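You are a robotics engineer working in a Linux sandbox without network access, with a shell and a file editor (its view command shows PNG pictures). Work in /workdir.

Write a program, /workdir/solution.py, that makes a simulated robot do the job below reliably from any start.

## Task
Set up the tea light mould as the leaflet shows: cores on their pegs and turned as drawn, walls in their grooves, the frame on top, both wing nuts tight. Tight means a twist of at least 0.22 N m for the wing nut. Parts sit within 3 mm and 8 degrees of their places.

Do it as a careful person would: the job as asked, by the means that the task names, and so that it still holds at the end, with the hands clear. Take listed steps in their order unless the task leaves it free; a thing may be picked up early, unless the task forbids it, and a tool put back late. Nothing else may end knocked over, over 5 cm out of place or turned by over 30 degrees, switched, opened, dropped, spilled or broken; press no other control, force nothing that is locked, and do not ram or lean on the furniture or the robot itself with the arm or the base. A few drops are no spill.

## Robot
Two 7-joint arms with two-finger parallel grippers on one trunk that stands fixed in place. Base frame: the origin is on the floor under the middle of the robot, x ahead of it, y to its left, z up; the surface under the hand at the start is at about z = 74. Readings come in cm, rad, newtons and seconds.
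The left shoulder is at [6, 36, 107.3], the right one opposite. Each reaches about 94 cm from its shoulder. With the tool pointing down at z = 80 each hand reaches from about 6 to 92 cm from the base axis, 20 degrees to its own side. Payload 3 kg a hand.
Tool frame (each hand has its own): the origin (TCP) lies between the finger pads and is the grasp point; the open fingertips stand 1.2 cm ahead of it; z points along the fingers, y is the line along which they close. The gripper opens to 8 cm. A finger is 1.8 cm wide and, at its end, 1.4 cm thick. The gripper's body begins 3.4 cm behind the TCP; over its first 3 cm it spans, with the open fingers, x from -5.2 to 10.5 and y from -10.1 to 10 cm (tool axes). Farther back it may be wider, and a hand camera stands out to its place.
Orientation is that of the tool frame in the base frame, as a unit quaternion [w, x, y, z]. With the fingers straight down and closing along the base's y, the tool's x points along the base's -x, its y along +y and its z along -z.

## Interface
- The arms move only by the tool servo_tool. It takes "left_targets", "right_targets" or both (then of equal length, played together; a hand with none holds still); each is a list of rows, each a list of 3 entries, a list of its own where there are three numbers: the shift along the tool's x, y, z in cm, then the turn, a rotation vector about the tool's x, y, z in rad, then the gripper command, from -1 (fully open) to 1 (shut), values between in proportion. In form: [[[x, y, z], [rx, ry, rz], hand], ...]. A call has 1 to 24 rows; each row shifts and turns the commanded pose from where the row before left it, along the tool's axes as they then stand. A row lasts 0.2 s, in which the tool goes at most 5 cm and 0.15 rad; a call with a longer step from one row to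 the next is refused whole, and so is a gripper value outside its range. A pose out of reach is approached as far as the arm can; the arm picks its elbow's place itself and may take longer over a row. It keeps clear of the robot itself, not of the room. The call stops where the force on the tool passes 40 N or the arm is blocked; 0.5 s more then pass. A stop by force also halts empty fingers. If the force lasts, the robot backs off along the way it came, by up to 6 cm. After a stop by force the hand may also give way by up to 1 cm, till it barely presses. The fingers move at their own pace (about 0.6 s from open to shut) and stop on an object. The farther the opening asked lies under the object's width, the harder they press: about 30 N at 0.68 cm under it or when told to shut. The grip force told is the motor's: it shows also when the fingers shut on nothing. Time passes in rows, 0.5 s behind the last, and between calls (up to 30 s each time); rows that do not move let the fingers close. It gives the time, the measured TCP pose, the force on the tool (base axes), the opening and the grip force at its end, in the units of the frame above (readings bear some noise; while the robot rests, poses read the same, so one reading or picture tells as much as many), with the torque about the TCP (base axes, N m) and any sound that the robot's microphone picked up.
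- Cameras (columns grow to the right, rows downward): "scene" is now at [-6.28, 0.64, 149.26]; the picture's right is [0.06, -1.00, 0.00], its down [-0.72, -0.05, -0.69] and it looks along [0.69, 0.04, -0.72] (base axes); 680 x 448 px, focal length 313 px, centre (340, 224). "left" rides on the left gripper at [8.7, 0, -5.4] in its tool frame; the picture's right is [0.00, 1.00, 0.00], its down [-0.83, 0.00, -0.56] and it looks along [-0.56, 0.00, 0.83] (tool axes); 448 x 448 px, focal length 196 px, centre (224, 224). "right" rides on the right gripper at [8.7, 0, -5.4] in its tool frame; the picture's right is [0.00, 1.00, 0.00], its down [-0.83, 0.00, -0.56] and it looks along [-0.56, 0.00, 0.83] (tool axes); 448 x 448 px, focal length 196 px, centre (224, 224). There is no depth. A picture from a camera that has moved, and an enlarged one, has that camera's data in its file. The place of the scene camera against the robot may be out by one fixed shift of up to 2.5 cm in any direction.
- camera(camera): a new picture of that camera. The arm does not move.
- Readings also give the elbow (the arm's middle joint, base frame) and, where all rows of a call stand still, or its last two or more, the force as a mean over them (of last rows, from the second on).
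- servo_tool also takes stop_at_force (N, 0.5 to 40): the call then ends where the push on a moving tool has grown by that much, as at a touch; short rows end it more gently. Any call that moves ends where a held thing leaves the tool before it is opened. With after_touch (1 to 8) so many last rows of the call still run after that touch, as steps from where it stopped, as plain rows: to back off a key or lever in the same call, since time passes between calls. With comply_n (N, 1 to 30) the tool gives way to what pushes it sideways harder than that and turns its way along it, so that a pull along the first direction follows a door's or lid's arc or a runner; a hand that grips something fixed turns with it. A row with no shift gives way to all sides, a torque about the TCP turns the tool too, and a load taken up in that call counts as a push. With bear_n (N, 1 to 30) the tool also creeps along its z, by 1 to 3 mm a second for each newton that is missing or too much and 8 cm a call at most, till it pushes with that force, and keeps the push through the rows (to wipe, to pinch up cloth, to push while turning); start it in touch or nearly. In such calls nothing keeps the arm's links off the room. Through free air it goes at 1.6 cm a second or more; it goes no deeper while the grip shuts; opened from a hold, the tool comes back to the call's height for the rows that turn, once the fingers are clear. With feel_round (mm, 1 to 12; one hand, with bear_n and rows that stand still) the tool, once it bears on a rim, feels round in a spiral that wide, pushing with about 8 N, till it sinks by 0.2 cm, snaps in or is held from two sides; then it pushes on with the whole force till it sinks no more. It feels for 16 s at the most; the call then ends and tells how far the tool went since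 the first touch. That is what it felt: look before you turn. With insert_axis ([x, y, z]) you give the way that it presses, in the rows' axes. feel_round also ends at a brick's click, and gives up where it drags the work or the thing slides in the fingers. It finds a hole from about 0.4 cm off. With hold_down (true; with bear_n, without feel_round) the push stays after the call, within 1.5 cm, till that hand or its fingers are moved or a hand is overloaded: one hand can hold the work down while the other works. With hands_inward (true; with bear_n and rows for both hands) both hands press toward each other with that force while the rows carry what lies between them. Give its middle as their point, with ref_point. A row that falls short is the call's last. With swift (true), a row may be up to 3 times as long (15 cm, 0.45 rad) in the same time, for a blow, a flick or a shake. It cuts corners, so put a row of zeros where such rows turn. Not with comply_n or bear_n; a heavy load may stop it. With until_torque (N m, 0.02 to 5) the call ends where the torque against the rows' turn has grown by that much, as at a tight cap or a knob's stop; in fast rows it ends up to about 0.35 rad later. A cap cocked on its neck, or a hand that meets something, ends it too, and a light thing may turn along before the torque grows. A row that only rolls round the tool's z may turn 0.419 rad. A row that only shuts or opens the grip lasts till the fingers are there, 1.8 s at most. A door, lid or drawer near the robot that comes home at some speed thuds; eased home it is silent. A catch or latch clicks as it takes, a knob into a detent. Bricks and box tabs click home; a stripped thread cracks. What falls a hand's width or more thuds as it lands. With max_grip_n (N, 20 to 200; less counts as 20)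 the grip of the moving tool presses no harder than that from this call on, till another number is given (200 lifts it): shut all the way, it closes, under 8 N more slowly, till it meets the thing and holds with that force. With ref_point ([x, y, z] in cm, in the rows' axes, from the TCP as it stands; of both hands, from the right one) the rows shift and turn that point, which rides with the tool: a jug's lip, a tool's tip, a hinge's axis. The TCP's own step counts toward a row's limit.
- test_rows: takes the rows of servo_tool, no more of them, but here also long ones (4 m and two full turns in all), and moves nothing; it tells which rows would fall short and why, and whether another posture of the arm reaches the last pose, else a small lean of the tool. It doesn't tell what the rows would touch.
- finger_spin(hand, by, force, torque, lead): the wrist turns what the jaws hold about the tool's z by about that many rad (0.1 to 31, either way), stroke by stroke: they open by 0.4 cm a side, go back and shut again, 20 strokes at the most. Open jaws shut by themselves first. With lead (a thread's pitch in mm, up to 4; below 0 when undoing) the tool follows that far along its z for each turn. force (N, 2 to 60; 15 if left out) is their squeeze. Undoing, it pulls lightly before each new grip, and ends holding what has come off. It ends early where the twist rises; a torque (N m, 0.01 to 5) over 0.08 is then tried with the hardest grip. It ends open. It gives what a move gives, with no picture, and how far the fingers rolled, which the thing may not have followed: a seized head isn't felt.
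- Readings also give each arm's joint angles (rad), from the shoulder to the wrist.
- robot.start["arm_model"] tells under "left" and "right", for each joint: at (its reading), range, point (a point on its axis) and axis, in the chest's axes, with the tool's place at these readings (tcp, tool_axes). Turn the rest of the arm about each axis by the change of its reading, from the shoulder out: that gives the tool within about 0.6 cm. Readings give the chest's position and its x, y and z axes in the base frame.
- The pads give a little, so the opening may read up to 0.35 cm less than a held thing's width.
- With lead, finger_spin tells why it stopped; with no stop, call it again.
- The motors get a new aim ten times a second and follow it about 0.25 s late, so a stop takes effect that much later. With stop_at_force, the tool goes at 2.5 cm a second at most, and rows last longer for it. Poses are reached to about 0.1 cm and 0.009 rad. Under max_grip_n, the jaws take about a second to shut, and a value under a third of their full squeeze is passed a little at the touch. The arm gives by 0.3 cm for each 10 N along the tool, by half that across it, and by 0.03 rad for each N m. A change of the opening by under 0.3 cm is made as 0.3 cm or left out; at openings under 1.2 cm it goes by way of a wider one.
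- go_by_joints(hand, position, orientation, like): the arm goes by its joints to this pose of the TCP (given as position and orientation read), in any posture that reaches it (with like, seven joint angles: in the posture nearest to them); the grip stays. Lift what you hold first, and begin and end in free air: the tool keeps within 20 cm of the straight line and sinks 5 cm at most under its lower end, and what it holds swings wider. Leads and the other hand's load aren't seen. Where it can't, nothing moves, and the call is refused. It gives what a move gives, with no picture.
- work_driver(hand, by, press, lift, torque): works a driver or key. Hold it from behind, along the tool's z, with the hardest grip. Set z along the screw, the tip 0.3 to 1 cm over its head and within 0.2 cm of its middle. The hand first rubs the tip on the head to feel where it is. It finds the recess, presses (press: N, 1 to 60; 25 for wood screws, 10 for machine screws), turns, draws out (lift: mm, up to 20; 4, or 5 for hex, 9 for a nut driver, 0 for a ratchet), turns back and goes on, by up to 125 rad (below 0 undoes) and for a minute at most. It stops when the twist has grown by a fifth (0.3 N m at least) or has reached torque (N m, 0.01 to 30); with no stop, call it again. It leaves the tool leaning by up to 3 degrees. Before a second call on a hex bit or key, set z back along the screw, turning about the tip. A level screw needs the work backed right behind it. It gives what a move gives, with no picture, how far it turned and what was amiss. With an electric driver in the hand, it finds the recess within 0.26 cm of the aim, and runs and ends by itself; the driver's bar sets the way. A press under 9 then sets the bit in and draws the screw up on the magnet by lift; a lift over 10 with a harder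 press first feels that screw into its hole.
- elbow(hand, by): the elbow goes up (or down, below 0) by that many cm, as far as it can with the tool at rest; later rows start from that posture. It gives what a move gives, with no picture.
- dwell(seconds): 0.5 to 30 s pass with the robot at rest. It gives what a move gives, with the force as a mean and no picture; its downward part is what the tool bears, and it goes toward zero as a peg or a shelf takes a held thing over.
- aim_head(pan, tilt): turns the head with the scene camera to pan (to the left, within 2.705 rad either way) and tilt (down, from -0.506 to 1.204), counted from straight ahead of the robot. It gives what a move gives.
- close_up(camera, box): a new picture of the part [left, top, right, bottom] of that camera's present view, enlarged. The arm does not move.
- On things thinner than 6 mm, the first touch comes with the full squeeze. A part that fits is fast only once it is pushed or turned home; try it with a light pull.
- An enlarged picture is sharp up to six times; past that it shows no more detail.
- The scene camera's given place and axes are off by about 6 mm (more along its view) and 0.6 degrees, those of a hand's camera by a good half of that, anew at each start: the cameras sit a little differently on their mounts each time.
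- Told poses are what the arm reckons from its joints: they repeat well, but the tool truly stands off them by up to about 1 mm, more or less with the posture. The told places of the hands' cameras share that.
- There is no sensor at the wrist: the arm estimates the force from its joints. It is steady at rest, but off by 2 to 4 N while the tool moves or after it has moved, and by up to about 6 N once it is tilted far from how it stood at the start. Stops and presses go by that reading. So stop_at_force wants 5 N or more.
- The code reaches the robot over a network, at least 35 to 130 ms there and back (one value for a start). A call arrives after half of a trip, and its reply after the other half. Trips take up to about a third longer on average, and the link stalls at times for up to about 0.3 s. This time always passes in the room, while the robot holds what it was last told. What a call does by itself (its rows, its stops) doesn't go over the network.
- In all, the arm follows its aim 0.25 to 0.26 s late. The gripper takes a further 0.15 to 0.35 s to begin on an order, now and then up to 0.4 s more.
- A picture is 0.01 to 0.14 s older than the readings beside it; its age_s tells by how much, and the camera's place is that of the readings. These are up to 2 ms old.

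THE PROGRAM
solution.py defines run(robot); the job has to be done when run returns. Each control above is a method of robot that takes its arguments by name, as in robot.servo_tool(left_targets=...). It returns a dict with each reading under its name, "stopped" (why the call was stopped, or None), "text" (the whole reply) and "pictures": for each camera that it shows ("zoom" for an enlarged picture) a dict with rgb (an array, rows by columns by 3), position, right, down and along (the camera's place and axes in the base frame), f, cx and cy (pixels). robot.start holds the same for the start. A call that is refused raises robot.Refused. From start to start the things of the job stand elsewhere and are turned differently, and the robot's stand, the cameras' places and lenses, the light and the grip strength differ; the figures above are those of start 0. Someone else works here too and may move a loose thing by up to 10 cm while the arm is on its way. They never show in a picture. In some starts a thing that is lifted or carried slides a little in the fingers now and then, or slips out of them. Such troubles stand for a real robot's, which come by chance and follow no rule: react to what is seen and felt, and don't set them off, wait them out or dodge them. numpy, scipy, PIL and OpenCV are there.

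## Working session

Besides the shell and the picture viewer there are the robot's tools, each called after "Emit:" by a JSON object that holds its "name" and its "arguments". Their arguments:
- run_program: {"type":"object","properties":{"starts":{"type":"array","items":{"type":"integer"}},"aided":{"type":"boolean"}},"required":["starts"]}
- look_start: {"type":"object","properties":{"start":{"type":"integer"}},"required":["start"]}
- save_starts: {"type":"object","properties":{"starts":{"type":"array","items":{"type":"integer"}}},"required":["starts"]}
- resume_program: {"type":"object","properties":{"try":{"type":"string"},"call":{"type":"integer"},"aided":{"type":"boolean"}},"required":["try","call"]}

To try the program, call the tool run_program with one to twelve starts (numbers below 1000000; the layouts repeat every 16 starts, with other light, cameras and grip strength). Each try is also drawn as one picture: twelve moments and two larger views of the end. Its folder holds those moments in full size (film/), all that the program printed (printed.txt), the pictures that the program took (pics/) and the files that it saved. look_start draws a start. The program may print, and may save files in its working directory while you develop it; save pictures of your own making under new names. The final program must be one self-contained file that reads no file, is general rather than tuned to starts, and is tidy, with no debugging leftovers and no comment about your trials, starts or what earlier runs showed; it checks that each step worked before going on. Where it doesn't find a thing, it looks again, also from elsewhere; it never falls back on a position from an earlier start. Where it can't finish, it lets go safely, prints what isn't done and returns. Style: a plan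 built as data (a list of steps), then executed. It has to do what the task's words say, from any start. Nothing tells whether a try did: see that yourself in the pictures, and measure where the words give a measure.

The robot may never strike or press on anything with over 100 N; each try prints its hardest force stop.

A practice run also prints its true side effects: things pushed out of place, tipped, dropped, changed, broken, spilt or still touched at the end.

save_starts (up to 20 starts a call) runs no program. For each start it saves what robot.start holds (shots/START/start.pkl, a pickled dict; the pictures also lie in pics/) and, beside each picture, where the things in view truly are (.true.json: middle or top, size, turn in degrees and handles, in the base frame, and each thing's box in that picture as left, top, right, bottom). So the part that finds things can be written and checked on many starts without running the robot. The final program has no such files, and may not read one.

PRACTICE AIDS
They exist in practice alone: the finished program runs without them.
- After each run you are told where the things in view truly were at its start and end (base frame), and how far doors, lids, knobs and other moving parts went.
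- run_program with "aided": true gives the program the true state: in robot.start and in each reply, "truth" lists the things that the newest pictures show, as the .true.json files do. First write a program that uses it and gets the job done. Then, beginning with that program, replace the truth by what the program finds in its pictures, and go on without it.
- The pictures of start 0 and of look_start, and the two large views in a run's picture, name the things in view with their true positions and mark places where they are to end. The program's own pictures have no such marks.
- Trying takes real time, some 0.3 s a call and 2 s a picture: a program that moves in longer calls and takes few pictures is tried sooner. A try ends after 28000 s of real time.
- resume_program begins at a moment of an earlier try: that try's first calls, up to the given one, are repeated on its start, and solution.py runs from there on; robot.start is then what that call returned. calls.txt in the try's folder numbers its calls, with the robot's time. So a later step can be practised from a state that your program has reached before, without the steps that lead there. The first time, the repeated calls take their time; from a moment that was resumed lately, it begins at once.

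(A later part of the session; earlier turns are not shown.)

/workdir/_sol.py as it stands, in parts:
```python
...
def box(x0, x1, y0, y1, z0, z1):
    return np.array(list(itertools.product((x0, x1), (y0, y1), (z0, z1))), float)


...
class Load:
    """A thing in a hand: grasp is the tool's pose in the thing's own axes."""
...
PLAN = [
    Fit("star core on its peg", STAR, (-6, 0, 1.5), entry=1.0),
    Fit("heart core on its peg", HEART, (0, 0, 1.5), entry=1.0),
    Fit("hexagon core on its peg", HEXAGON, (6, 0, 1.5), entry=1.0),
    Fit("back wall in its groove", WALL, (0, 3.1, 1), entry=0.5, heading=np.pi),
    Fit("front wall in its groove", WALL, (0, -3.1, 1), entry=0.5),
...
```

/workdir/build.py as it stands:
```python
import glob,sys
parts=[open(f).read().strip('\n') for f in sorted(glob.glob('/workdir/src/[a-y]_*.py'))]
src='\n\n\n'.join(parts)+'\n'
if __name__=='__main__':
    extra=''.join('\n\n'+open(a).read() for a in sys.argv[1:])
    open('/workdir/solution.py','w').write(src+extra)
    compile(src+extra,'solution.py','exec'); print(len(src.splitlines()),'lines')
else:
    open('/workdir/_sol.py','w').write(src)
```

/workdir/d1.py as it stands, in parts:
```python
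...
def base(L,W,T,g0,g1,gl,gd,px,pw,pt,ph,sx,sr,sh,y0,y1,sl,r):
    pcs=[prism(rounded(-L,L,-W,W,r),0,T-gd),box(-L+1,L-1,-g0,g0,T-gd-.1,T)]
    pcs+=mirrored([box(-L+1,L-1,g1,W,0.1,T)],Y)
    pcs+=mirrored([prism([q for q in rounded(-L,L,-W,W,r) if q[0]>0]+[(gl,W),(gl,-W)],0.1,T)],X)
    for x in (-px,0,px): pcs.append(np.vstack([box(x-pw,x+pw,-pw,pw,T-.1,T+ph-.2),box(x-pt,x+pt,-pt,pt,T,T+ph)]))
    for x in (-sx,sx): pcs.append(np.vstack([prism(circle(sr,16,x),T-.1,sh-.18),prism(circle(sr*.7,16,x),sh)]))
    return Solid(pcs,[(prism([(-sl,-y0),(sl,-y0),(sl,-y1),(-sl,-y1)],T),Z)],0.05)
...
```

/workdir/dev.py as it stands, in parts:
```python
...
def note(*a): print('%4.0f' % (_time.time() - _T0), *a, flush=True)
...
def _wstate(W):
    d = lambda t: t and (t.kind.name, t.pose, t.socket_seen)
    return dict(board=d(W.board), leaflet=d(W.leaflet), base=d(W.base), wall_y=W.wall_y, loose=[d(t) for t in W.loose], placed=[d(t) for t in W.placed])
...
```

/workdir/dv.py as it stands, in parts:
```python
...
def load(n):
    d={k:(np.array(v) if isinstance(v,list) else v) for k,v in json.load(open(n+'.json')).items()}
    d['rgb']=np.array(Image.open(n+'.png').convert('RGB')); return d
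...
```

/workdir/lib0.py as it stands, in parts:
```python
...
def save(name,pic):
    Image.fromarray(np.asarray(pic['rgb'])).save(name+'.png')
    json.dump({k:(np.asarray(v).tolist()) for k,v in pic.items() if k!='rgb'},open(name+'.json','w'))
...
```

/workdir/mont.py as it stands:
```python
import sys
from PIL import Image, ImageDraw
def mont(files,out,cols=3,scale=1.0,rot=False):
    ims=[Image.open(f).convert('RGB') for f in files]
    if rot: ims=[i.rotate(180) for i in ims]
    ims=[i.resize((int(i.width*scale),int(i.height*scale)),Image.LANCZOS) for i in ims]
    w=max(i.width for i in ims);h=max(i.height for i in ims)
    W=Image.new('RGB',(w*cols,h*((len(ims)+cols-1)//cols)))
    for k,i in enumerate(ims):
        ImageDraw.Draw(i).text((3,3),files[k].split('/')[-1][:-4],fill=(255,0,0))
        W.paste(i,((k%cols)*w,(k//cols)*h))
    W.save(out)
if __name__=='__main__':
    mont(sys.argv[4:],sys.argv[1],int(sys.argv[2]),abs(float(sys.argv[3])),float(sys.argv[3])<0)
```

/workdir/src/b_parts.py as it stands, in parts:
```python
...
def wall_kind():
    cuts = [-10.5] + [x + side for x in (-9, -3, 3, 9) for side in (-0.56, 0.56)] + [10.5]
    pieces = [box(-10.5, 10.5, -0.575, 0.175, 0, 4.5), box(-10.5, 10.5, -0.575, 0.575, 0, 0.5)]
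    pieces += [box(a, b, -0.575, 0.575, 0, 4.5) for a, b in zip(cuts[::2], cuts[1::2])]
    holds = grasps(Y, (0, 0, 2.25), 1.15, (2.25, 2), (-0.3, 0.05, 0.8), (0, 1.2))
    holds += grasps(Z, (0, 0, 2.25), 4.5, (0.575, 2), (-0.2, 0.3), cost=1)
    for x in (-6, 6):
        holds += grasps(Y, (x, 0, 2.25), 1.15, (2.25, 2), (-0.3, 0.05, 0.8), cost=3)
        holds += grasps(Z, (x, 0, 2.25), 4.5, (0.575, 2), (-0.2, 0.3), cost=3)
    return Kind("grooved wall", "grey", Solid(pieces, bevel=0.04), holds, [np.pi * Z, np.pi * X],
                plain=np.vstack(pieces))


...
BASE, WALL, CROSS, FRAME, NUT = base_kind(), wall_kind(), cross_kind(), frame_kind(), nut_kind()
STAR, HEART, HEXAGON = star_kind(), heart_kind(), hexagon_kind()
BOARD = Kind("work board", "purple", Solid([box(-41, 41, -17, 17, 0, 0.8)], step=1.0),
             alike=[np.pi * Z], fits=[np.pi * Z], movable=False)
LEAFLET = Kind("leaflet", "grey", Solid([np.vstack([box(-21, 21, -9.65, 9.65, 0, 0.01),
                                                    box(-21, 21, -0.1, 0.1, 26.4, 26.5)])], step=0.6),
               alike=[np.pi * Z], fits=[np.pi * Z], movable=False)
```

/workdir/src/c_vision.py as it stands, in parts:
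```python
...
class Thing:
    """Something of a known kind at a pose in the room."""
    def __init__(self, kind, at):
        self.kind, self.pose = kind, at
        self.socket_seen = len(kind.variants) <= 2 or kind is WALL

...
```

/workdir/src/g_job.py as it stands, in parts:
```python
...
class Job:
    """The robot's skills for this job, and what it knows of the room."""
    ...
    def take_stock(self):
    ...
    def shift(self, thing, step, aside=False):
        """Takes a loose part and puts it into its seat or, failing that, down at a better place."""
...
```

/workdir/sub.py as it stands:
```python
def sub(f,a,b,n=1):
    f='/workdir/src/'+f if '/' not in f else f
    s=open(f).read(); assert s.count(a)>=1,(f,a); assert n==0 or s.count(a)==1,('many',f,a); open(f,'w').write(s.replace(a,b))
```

Emit:
{"name": "run_program", "arguments": {"starts": [5], "aided": true}}

```text
start 5: the program ran to its end; ended at 326 s after 159 calls; force stops 0; side effects: none; picture: runs/018_start5/film.png
truly, at the start (base frame, cm): mould base middle [65.6, 0.0, 78.8], turned -90.0 degrees; star core middle [77.1, -7.8, 76.1], turned -111.0 degrees; heart core middle [74.6, 8.0, 76.1], turned 1.0 degrees; hexagon core middle [69.0, -37.9, 76.1], turned 145.0 degrees; grooved wall middle [66.0, 39.1, 77.0], turned -32.0 degrees; grooved wall middle [53.7, -31.9, 77.0], turned 87.0 degrees; cross wall middle [69.1, 21.9, 76.8], turned -108.0 degrees; cross wall middle [56.1, 21.0, 76.8], turned 119.0 degrees; cross wall middle [76.0, -19.9, 76.8], turned -46.0 degrees; cross wall middle [64.3, -27.7, 76.8], turned 27.0 degrees; clamp frame middle [53.8, 0.0, 75.3], turned -90.0 degrees; wing nut middle [48.6, 22.0, 75.5], turned -52.0 degrees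; wing nut middle [69.5, -28.3, 75.5], turned -117.0 degrees; work board middle [65.6, 0.0, 74.4], turned -90.0 degrees
truly, at the end (base frame, cm): mould base middle [65.5, 0.0, 78.8], turned -90.0 degrees; star core middle [65.7, 6.1, 77.7], turned -90.0 degrees; heart core middle [65.5, 0.0, 77.7], turned -89.0 degrees; hexagon core middle [65.5, -6.0, 77.7], turned 90.0 degrees; grooved wall middle [66.0, 39.1, 77.0], turned -32.0 degrees; grooved wall middle [53.7, -31.9, 77.0], turned 87.0 degrees; cross wall middle [69.1, 21.9, 76.8], turned -108.0 degrees; cross wall middle [56.1, 21.0, 76.8], turned 119.0 degrees; cross wall middle [76.0, -19.9, 76.8], turned -46.0 degrees; cross wall middle [64.3, -27.7, 76.8], turned 27.0 degrees; clamp frame middle [53.8, 0.0, 75.3], turned -90.0 degrees; wing nut middle [48.6, 22.0, 75.5], turned -52.0 degrees; work board middle [65.6, 0.0, 74.4], turned -90.0 degrees
 [ 0.2 -0.2  0. ]
 163     o010_tr_mould e0.91 c0.94 [ 0.02 -0.02  0.06] [0.  0.1 0.2]
 166     o011_tr_star e0.83 c0.64 [-0.02 -0.04 -0.03] [ 0.  -0.1 -0. ]
 166     o012_tr_mould e0.92 c0.87 [-0.01 -0.04  0.02] [-0.   0.  -0.1]
 172 insert [0. 0. 0.] left 0.10 [-2.1, -0.9, 1.7]
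 174 STEP heart core on its peg
 182     o013_loc_heart e0.83 c0.97 [74.57  8.01 76.11] moved [ 0.41 -0.61  0.  ] up [-0.03 -0.    1.  ] off level 0.10
 182   move heart core left cost 0.9 w3.16 tilt 0>0 home grasp [0.  0.  2.1]
 184     o014_tr_heart e0.79 c0.95 [-0.05 -0.01 -0.01] [ 0. -0.  0.]
 187   gap 3.15 28.7 [-0.6, 1.2, 0.7]
 189     o015_tr_heart e0.68 c0.93 [ 0.09 -0.07 -0.02] [-0.5  1.6  0.2]
 189   move heart core left cost 0.2 w3.15 tilt 0>1 home grasp [-0.11  0.07  2.11]
 195     o016_tr_heart e0.79 c0.94 [-0.01 -0.06 -0.03] [0.3 0.1 0.1]
 195     o017_tr_mould e0.94 c0.97 [-0.08  0.04 -0.06] [ 0.  -0.1  0. ]
 199     o018_tr_heart e0.77 c0.93 [-0.03  0.01  0.06] [ 0.1 -0.   0.1]
 199     o019_tr_mould e0.93 c0.99 [-0.03  0.02  0.04] [ 0. -0.  0.]
 204 insert [0. 0. 0.] left 0.03 [-2.2, 1.7, 6.1]
 207 STEP hexagon core on its peg
 213     o020_loc_hexagon e0.84 c0.81 [ 68.8  -37.97  76.11] moved [-0.16 -0.21 -0.01] up [-0.02  0.02  1.  ] off level 0.10
 215   move hexagon core right cost 0.4 w2.93 tilt 0>0 home grasp [-0.   0.   2.1]
 219     o021_tr_hexagon e0.70 c0.68 [ 0.02 -0.02 -0.  ] [-0.   0.   0.1]
 223   gap 2.94 29.1 [-0.4, 0.0, 0.7]
 225     o022_tr_hexagon e0.71 c0.82 [0.04 0.04 0.04] [-0.6  1.4  0.1]
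 243     o023_tr_hexagon e0.78 c0.94 [-0.01 -0.1  -0.19] [-2.4  0.4  0.6]
 250   move hexagon core right cost 0.9 w2.94 tilt 55>1 home grasp [-0.03 -0.07  2.06]
 258     o024_tr_hexagon e0.64 c0.91 [-0.02 -0.15 -0.06] [ 0.3 -0.   0.1]
 258     o025_tr_mould e0.88 c0.92 [-0.11 -0.14 -0.03] [-0.   0.1  0.1]
 261     o026_tr_hexagon e0.66 c0.94 [-0.01  0.    0.03] [-0.2 -0.   0.1]
 261     o027_tr_mould e0.84 c0.80 [ 0.02  0.02 -0.01] [-0. -0. -0.]
 266 insert [0. 0. 0.] left 0.09 [0.4, -1.6, 1.3]
 269 STEP back wall in its groove
 274     o028_loc_grooved e0.85 c0.83 [ 53.45 -31.93  77.07] moved [-0.15  0.01 -0.  ] up [ 0.    0.01 -1.  ] off level 0.06
 275 Traceback (most recent call last):
  File "solution.py", line 1826, in run
    job.shift(thing, step)
    ~~~~~~~~~^^^^^^^^^^^^^
  File "solution.py", line 1696, in shift
    raise Trouble(f"the {thing.kind.name} cannot be taken as it lies")
<run_path>.Trouble: the grooved wall cannot be taken as it lies
```

```bash
cd /workdir && head -22 runs/018_start5/printed.txt; ls runs/018_start5 | head -60; python3 mont.py pics/a.png 2 1 runs/018_start5/o028*.jpg runs/018_start5/o0{23,11,12}*.jpg
```

```text
  24 parts star(77.0,-7.4) hear(74.9,8.6) hexa(68.9,-37.6) cros(64.5,-27.9) cros(76.0,-19.6) cros(69.1,22.2) cros(56.1,21.3) clam(53.8,0.2) groo(53.7,-31.5) groo(65.9,39.5) wing(69.5,-28.0) wing(48.5,22.2)
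  43 mount right [-0.43  0.03 -0.06  0.32  0.41 -0.62] base [65.41 -0.   74.83] yaw -89.45
  59 mount left [-0.22 -0.11  0.47  0.32  0.2  -0.29] base [65.51  0.06 74.81] yaw -89.56
  69 parts star(76.9,-7.1) hear(74.2,8.6) hexa(69.0,-37.8) cros(75.9,-19.6) cros(64.1,-27.6) cros(68.8,22.1) cros(55.8,21.0) clam(53.5,0.1) groo(53.6,-31.9) groo(65.6,39.3) wing(69.4,-28.4) wing(48.4,21.9)
  69 STEP star core on its peg
  80     o001_loc_star e0.75 c0.72 [76.78 -7.81 76.13] moved [-0.15 -0.75 -0.17] up [ 0.01 -0.    1.  ] off level 0.04
  81   move star core right cost 0.9 w3.16 tilt 0>0 home grasp [ 0.08 -0.12  2.1 ]
  87     o002_tr_star e0.79 c0.71 [-0.    0.11  0.  ] [-0.  -0.1 -0.4]
  90   gap 3.12 28.9 [-0.7, -1.4, 0.9]
  93     o003_tr_star e0.88 c0.89 [ 0.05 -0.    0.03] [ 0.  -1.3  0. ]
 116     o004_tr_star e0.82 c0.90 [-0.09  0.32 -0.04] [-1.8  0.9  0.2]
 125   move star core right cost 5.9 w3.12 tilt 56>1 [ 59.36 -17.88  74.8 ] grasp [0.14 0.01 2.07]
 135     o005_tr_star e0.87 c0.81 [-0.13 -0.12 -0.05] [-0.  -0.2  0. ]
 145     o006_loc_star e0.77 c0.82 [ 59.33 -17.83  76.22] moved [-0.03  0.05  0.07] up [-0.01 -0.    1.  ] off level 0.10
 146   move star core right cost 0.9 w3.16 tilt 0>0 home grasp [ 0.08 -0.12  2.1 ]
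 150     o007_tr_star e0.77 c0.65 [-0.07 -0.03 -0.  ] [-0.   0.1 -0.2]
 153   gap 3.12 29.0 [-0.2, -0.3, 1.0]
 156     o008_tr_star e0.83 c0.67 [-0.01 -0.08  0.01] [ 0.   1.4 -0. ]
 156   move star core right cost 0.6 w3.12 tilt 0>1 home grasp [ 0.13 -0.18  2.09]
 162     o009_tr_star e0.79 c0.69 [-0.22  0.12  0.08] [ 0.2 -0.2  0. ]
 163     o010_tr_mould e0.91 c0.94 [ 0.02 -0.02  0.06] [0.  0.1 0.2]
 166     o011_tr_star e0.83 c0.64 [-0.02 -0.04 -0.03] [ 0.  -0.1 -0. ]
calls.txt
film
film.png
o001_loc_star.jpg
o001_loc_star.pkl
o002_tr_star.jpg
o003_tr_star.jpg
o004_tr_star.jpg
o005_tr_star.jpg
o006_loc_star.jpg
o006_loc_star.pkl
o007_tr_star.jpg
o008_tr_star.jpg
o009_tr_star.jpg
o010_tr_mould.jpg
o011_tr_star.jpg
o012_tr_mould.jpg
o013_loc_heart.jpg
o013_loc_heart.pkl
o014_tr_heart.jpg
o015_tr_heart.jpg
o016_tr_heart.jpg
o017_tr_mould.jpg
o018_tr_heart.jpg
o019_tr_mould.jpg
o020_loc_hexagon.jpg
o020_loc_hexagon.pkl
o021_tr_hexagon.jpg
o021_tr_hexagon.pkl
o022_tr_hexagon.jpg
o023_tr_hexagon.jpg
o024_tr_hexagon.jpg
o025_tr_mould.jpg
o026_tr_hexagon.jpg
o027_tr_mould.jpg
o028_loc_grooved.jpg
o028_loc_grooved.pkl
pics
printed.txt
solution.py
```

View /workdir/pics/a.png

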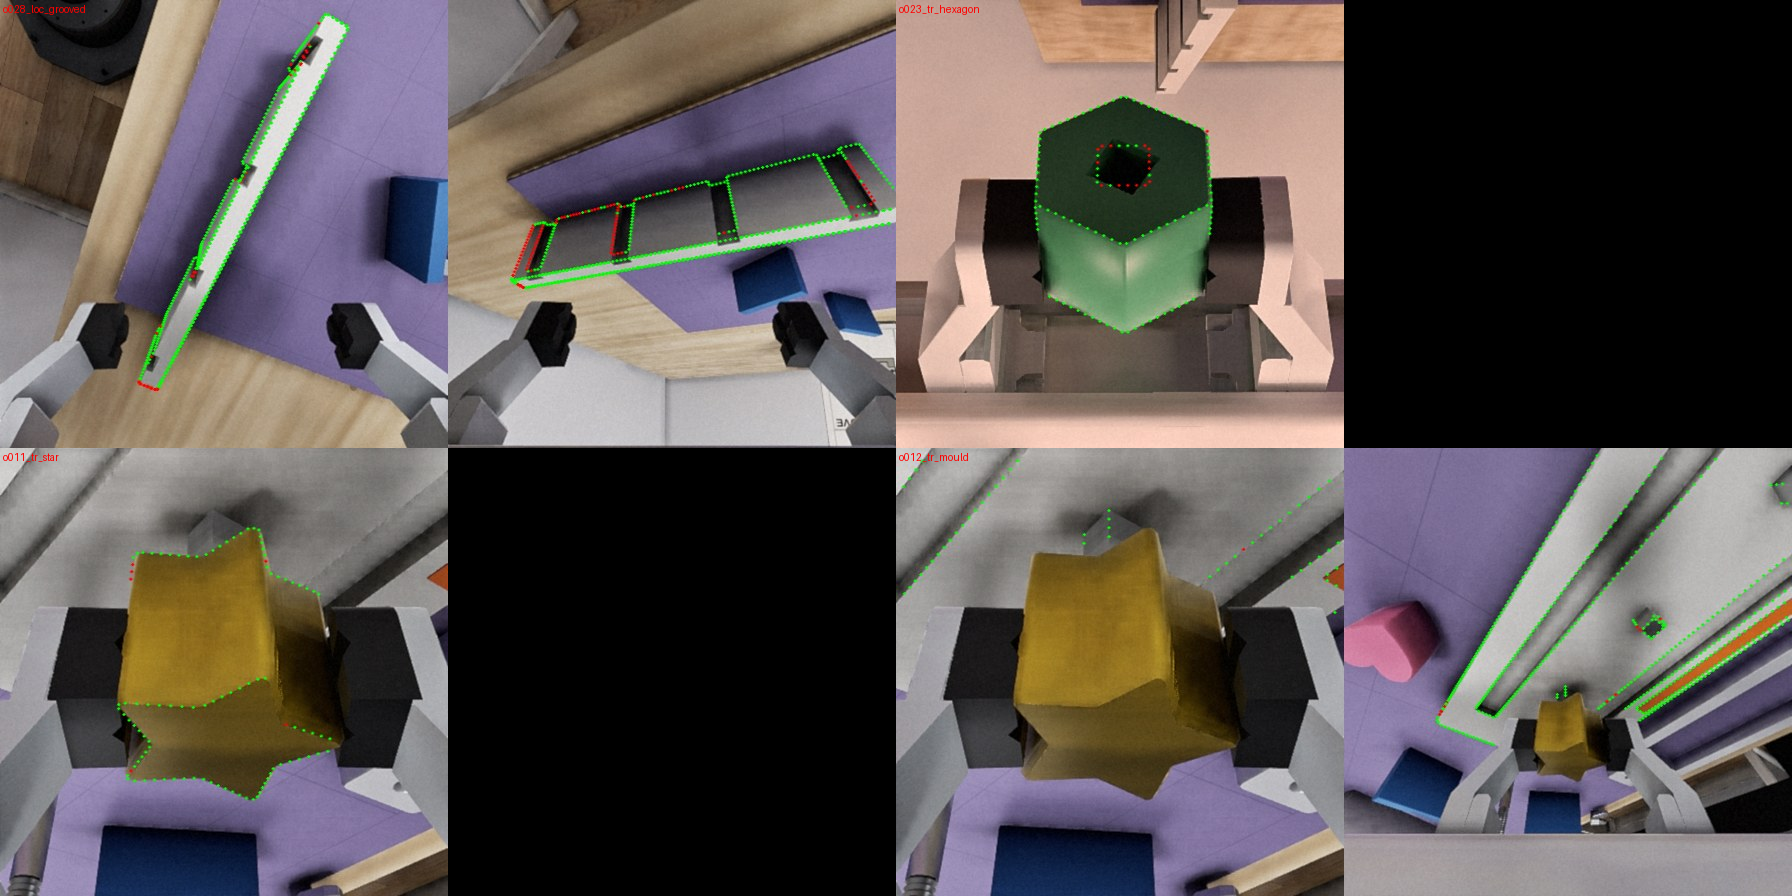

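```bash
cd /workdir && ls runs/018_start5/pics | tail -6; python3 - <<'E'
from PIL import Image
import glob
f=sorted(glob.glob('/workdir/runs/018_start5/pics/*zoom.png'))[-2:]
a=Image.open(f[1]); print(a.size); a=a.crop((50,120,448,300)).resize((398*3,180*3),Image.LANCZOS); a=a.point(lambda v:int(255*(v/255)**.6)); a.save('/workdir/pics/a.png')
E
```

```text
177_zoom.json
177_zoom.png
186_zoom.json
186_zoom.png
188_zoom.json
188_zoom.png
(448, 448)
```

View /workdir/pics/a.png

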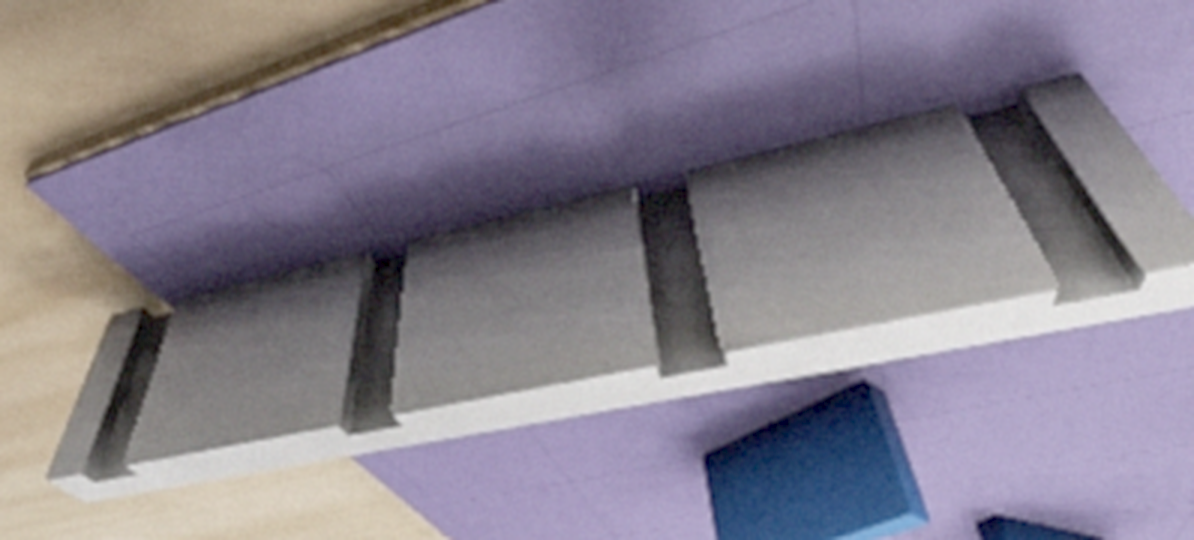

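```bash
cd /workdir && ls runs/009_start3/*.png runs/008_start3/*.png | xargs -n1 basename | tr '\n' ' '
```

```text
base0.png base0_0.png base0_1.png base0_2.png base1.png base1_0.png base1_1.png base1_2.png base2.png base2_0.png base2_1.png base2_2.png base3.png base3_0.png base3_1.png base3_2.png base4.png base4_0.png base4_1.png base4_2.png base5.png base5_0.png base5_1.png base5_2.png cross0.png cross1.png cross2.png film.png frame0.png frame0_0.png frame0_1.png heart0.png heart1.png heart2.png nut0.png nut1.png nut2.png star0.png star1.png star2.png wall0.png wall0_0.png wall0_1.png wall0_2.png wall1.png wall1_0.png wall1_1.png wall1_2.png wall2.png wall2_0.png wall2_1.png wall2_2.png cross_held.png cross_heldz.png cross_under.png film.png heart_held.png heart_heldz.png heart_under.png hex_held.png hex_heldz.png hex_under.png star_held.png star_heldz.png star_under.png wall_held.png wall_heldz.png wall_under.png 
```

```bash
cd /workdir && python3 mont.py pics/a.png 3 1.1 runs/008_start3/wall{0,1,2}.png runs/009_start3/wall_{held,heldz,under}.png
```

```text
(no output)
```

View /workdir/pics/a.png

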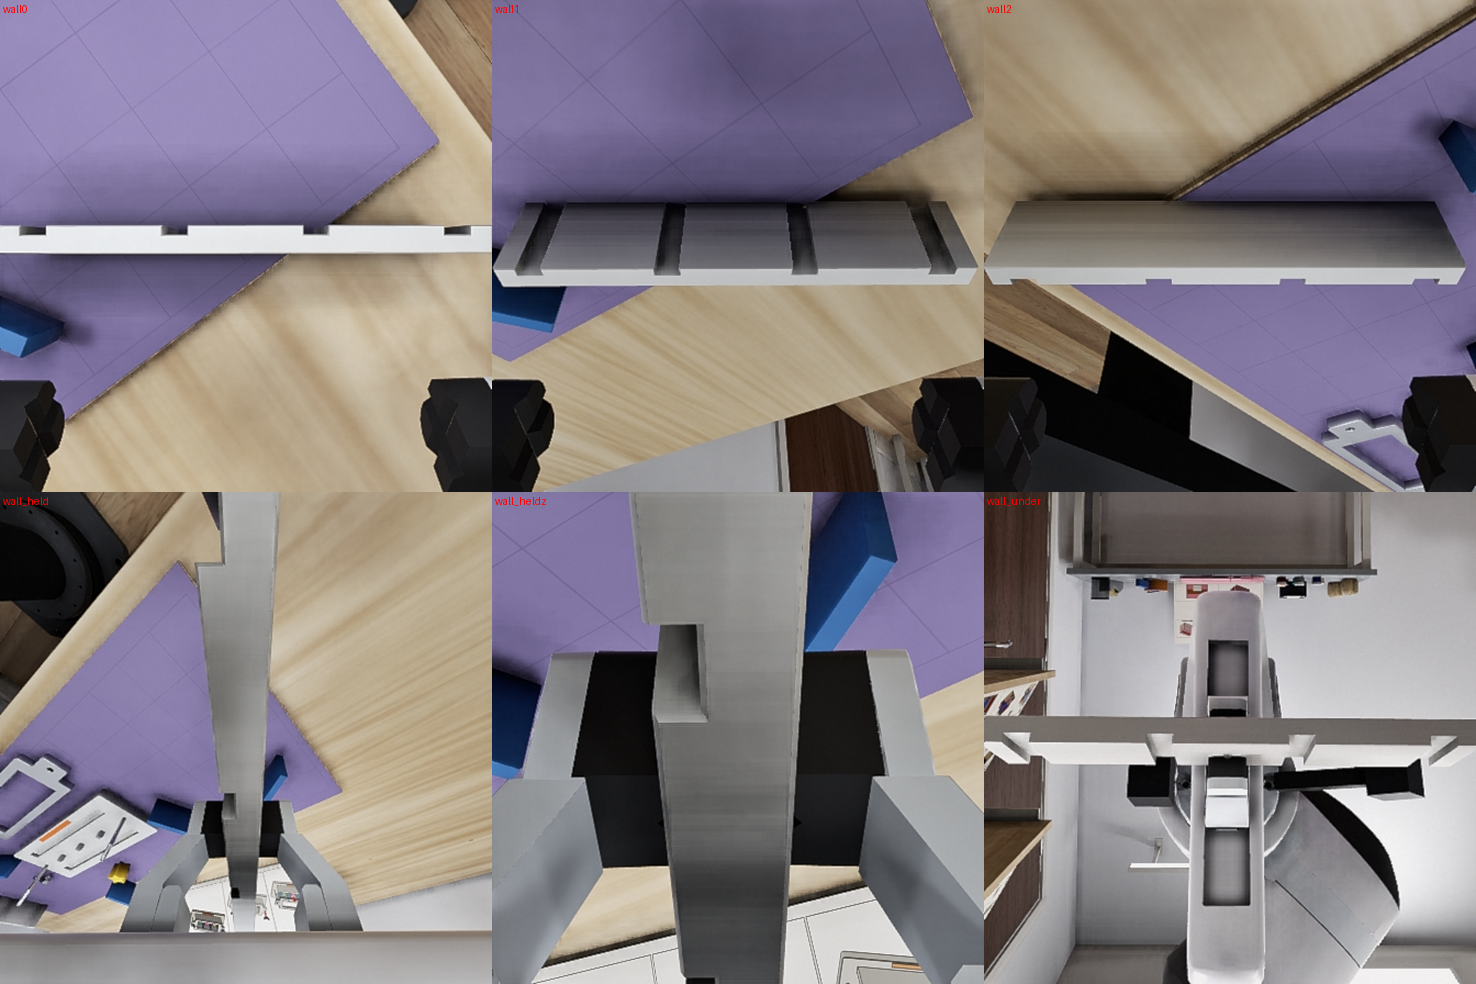

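```bash
cd /workdir && python3 - <<'E'
from sub import sub
sub('b_parts.py','''[box(-10.5, 10.5, -0.575, 0.175, 0, 4.5), box(-10.5, 10.5, -0.575, 0.575, 0, 0.5)]''','''[box(-10.5, 10.5, -0.575, 0.175, 0, 4.5)]''')
sub('b_parts.py','''holds, [np.pi * Z, np.pi * X],
                plain=np.vstack(pieces))''','''holds, [np.pi * Z, np.pi * Y],
                [np.pi * Y], plain=np.vstack(pieces))''')
sub('c_vision.py','''<= 2 or kind is WALL''','''<= 2''')
E
cat >> dev.py <<'E'
_KINDS = {k.name: k for k in (BASE, WALL, CROSS, FRAME, NUT, STAR, HEART, HEXAGON, BOARD, LEAFLET)}
_CALLS = [0]
class _Counting:
    def __init__(s, r): s.__dict__['r'] = r; s.__dict__['start'] = r.start
    def __getattr__(s, n):
        f = getattr(s.r, n)
        if not callable(f) or isinstance(f, type): return f
        def g(**k):
            _CALLS[0] += 1; return f(**k)
        return g
def _load_world(W, d):
    def t(x):
        th = Thing(_KINDS[x[0]], x[1]); th.socket_seen = x[2]; return th
    W.board, W.leaflet, W.base, W.wall_y = t(d['board']), t(d['leaflet']), t(d['base']), d['wall_y']
    W.loose, W.placed = [t(x) for x in d['loose']], [t(x) for x in d['placed']]
def _checkpoint(job):
    W = job.world
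    d = dict(world=_wstate(W), start={k: v for k, v in job.robot.start.items() if k != 'truth'}, readings={k: v for k, v in job.arms[0].readings.items() if k not in ('pictures', 'truth')}, calls=_CALLS[0], surveys=job.surveys,
             fitted={PLAN.index(s): W.placed.index(t) for s, t in job.fitted.items()},
             arms=[(a.mount, a.aim, a.opening, a.load and (W.loose.index(a.load.thing) if a.load.thing in W.loose else -1, a.load.grasp, a.load.width)) for a in job.arms])
    _pickle.dump(d, open('cp%d.pkl' % _CALLS[0], 'wb')); return _CALLS[0]
def _restore(robot, d):
    robot.__dict__['start'] = d['start']; job = Job(robot); job.arms[0].readings.update(d['readings']); _load_world(job.world, d['world']); _CALLS[0] = d['calls']; job.surveys = d['surveys']
    job.fitted = {PLAN[i]: job.world.placed[j] for i, j in d['fitted'].items()}
    for a, (m, aim, o, l) in zip(job.arms, d['arms']):
        a.mount, a.aim, a.opening = m, aim, o; a.load = l and Load(job.world.loose[l[0]], l[1], l[2])
    return job
E
cat > dev_run.py <<'E'
def run(robot):
    job = Job(_Counting(robot))
    try:
        job.take_stock()
        for step in PLAN[:STEPS]:
            note('STEP', step.words, 'cp', _checkpoint(job))
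            for _ in range(3):
                thing = min([t for t in job.world.loose if t.kind is step.kind], key=lambda t: np.linalg.norm(t.middle - job.world.base.middle))
                job.shift(thing, step)
                if step in job.fitted: break
        note('END cp', _checkpoint(job))
    except Exception:
        note(_tb.format_exc()[-700:])
STEPS = 12
E
python3 build.py dev.py dev_run.py
```

```text
1753 lines
```

Emit:
{"name": "run_program", "arguments": {"starts": [5], "aided": true}}

```text
start 5: the program ran to its end; ended at 226 s after 116 calls; force stops 0; side effects: none; picture: runs/019_start5/film.png
truly, at the start (base frame, cm): mould base middle [65.6, 0.0, 78.8], turned -90.0 degrees; star core middle [77.1, -7.8, 76.1], turned -111.0 degrees; heart core middle [74.6, 8.0, 76.1], turned 1.0 degrees; hexagon core middle [69.0, -37.9, 76.1], turned 145.0 degrees; grooved wall middle [66.0, 39.1, 77.0], turned -32.0 degrees; grooved wall middle [53.7, -31.9, 77.0], turned 87.0 degrees; cross wall middle [69.1, 21.9, 76.8], turned -108.0 degrees; cross wall middle [56.1, 21.0, 76.8], turned 119.0 degrees; cross wall middle [76.0, -19.9, 76.8], turned -46.0 degrees; cross wall middle [64.3, -27.7, 76.8], turned 27.0 degrees; clamp frame middle [53.8, 0.0, 75.3], turned -90.0 degrees; wing nut middle [48.6, 22.0, 75.5], turned -52.0 degrees; wing nut middle [69.5, -28.3, 75.5], turned -117.0 degrees; work board middle [65.6, 0.0, 74.4], turned -90.0 degrees
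truly, at the end (base frame, cm): mould base middle [65.5, 0.0, 78.8], turned -90.0 degrees; star core middle [65.6, 6.0, 77.7], turned -89.0 degrees; heart core middle [76.0, -1.4, 76.1], turned -32.0 degrees; hexagon core middle [69.0, -37.9, 76.1], turned 145.0 degrees; grooved wall middle [66.0, 39.1, 77.0], turned -32.0 degrees; grooved wall middle [53.7, -31.9, 77.0], turned 87.0 degrees; cross wall middle [69.1, 21.9, 76.8], turned -108.0 degrees; cross wall middle [56.1, 21.0, 76.8], turned 119.0 degrees; cross wall middle [76.0, -19.9, 76.8], turned -46.0 degrees; cross wall middle [64.3, -27.7, 76.8], turned 27.0 degrees; clamp frame middle [53.8, 0.0, 75.3], turned -90.0 degrees; wing nut middle [48.6, 22.0, 75.5], turned -52.0 degrees; wing nut middle [69.5, -28.3, 75.5], turned -117.0 degrees; work board middle [65.6, 0.0, 74.4], turned -90.0 degrees; mould leaflet middle [102.5, -5.3, 87.3], turned -106.0 degrees
s(68.8,22.1) cros(64.1,-27.7) cros(75.9,-19.7) cros(55.8,21.0) clam(53.5,0.1) groo(53.5,-31.9) groo(65.7,39.2) wing(69.2,-28.3) wing(48.4,22.0)
  67 STEP star core on its peg cp 40
  78     o001_loc_star e0.80 c0.67 [76.78 -7.77 76.08] moved [-0.13 -0.31 -0.16] up [ 0.02 -0.01  1.  ] off level 0.13
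  79   move star core right cost 1.0 w3.16 tilt 1>0 home grasp [-0.08 -0.12  2.1 ]
  81     o002_tr_star e0.81 c0.68 [ 0. -0.  0.] [ 0.  0. -0.]
  84   gap 3.14 29.0 [0.0, -1.0, 1.7]
  86     o003_tr_star e0.77 c0.78 [-0.07 -0.14  0.02] [ 0.2 -0.2 -0.1]
 102     o004_tr_star e0.78 c0.85 [ 0.03  0.   -0.19] [-1.8  1.4  0.5]
 111   move star core right cost 5.9 w3.14 tilt 57>0 [ 59.32 -17.92  74.8 ] grasp [-0.3   0.06  2.08]
 124     o005_tr_star e0.73 c0.80 [-0.14  0.1   0.05] [ 0.3  0.3 -0.6]
 137     o006_loc_star e0.82 c0.72 [ 59.36 -17.82  76.1 ] moved [ 0.04  0.1  -0.05] up [ 0.01 -0.    1.  ] off level 0.08
 138   move star core right cost 0.9 w3.16 tilt 0>0 home grasp [ 0.08 -0.12  2.1 ]
 141     o007_tr_star e0.77 c0.68 [0.04 0.   0.  ] [-0.  -0.   0.4]
 144   gap 3.18 29.5 [0.0, -1.9, 0.3]
 147     o008_tr_star e0.86 c0.84 [0.08 0.02 0.07] [ 0.1 -1.1  0.1]
 147   move star core right cost 0.6 w3.18 tilt 0>1 home grasp [ 0.04 -0.17  2.03]
 151     o009_tr_star e0.80 c0.77 [-0.09 -0.03  0.03] [ 0.3 -0.  -0. ]
 152     o010_tr_mould e0.92 c0.92 [-0.05 -0.05  0.03] [-0.   0.  -0.2]
 155     o011_tr_star e0.84 c0.69 [ 0.03 -0.06 -0.06] [-0.3 -0.   0.1]
 155     o012_tr_mould e0.91 c0.87 [ 0.03 -0.02  0.01] [-0.  0. -0.]
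 159 insert [0. 0. 0.] left 0.98 [-0.6, -2.1, 2.2]
 163 insert [0.1 0.  0. ] left 0.92 [-0.5, -0.9, 1.0]
 167 insert [0.05 0.09 0.  ] left 0.94 [-1.1, -2.2, 1.4]
 172 insert [-0.05  0.09  0.  ] left 1.06 [-0.7, -0.8, 0.3]
 177 insert [-0.1  0.   0. ] left 0.96 [0.6, -0.6, 0.9]
 186 insert [-0.05 -0.09  0.  ] left 0.06 [-0.4, -1.1, 1.7]
 188 STEP heart core on its peg cp 107
 198     o013_loc_heart e0.37 c0.50 [74.09  3.35 77.06] moved [-0.53 -5.2   0.93] up [-0.44  0.68 -0.59] off level 2.57
 203     o014_loc_heart e0.13 c0.00 [74.54  8.55 76.66] moved [-0.08  0.    0.54] up [0.31 0.36 0.88] off level 1.80
 203 Traceback (most recent call last):
  File "solution.py", line 1853, in run
    job.shift(thing, step)
    ~~~~~~~~~^^^^^^^^^^^^^
  File "solution.py", line 1693, in shift
    self.examine(thing)
    ~~~~~~~~~~~~^^^^^^^
  File "solution.py", line 1586, in examine
    raise Lost(thing)
<run_path>.Lost: the heart core is not where it was
```

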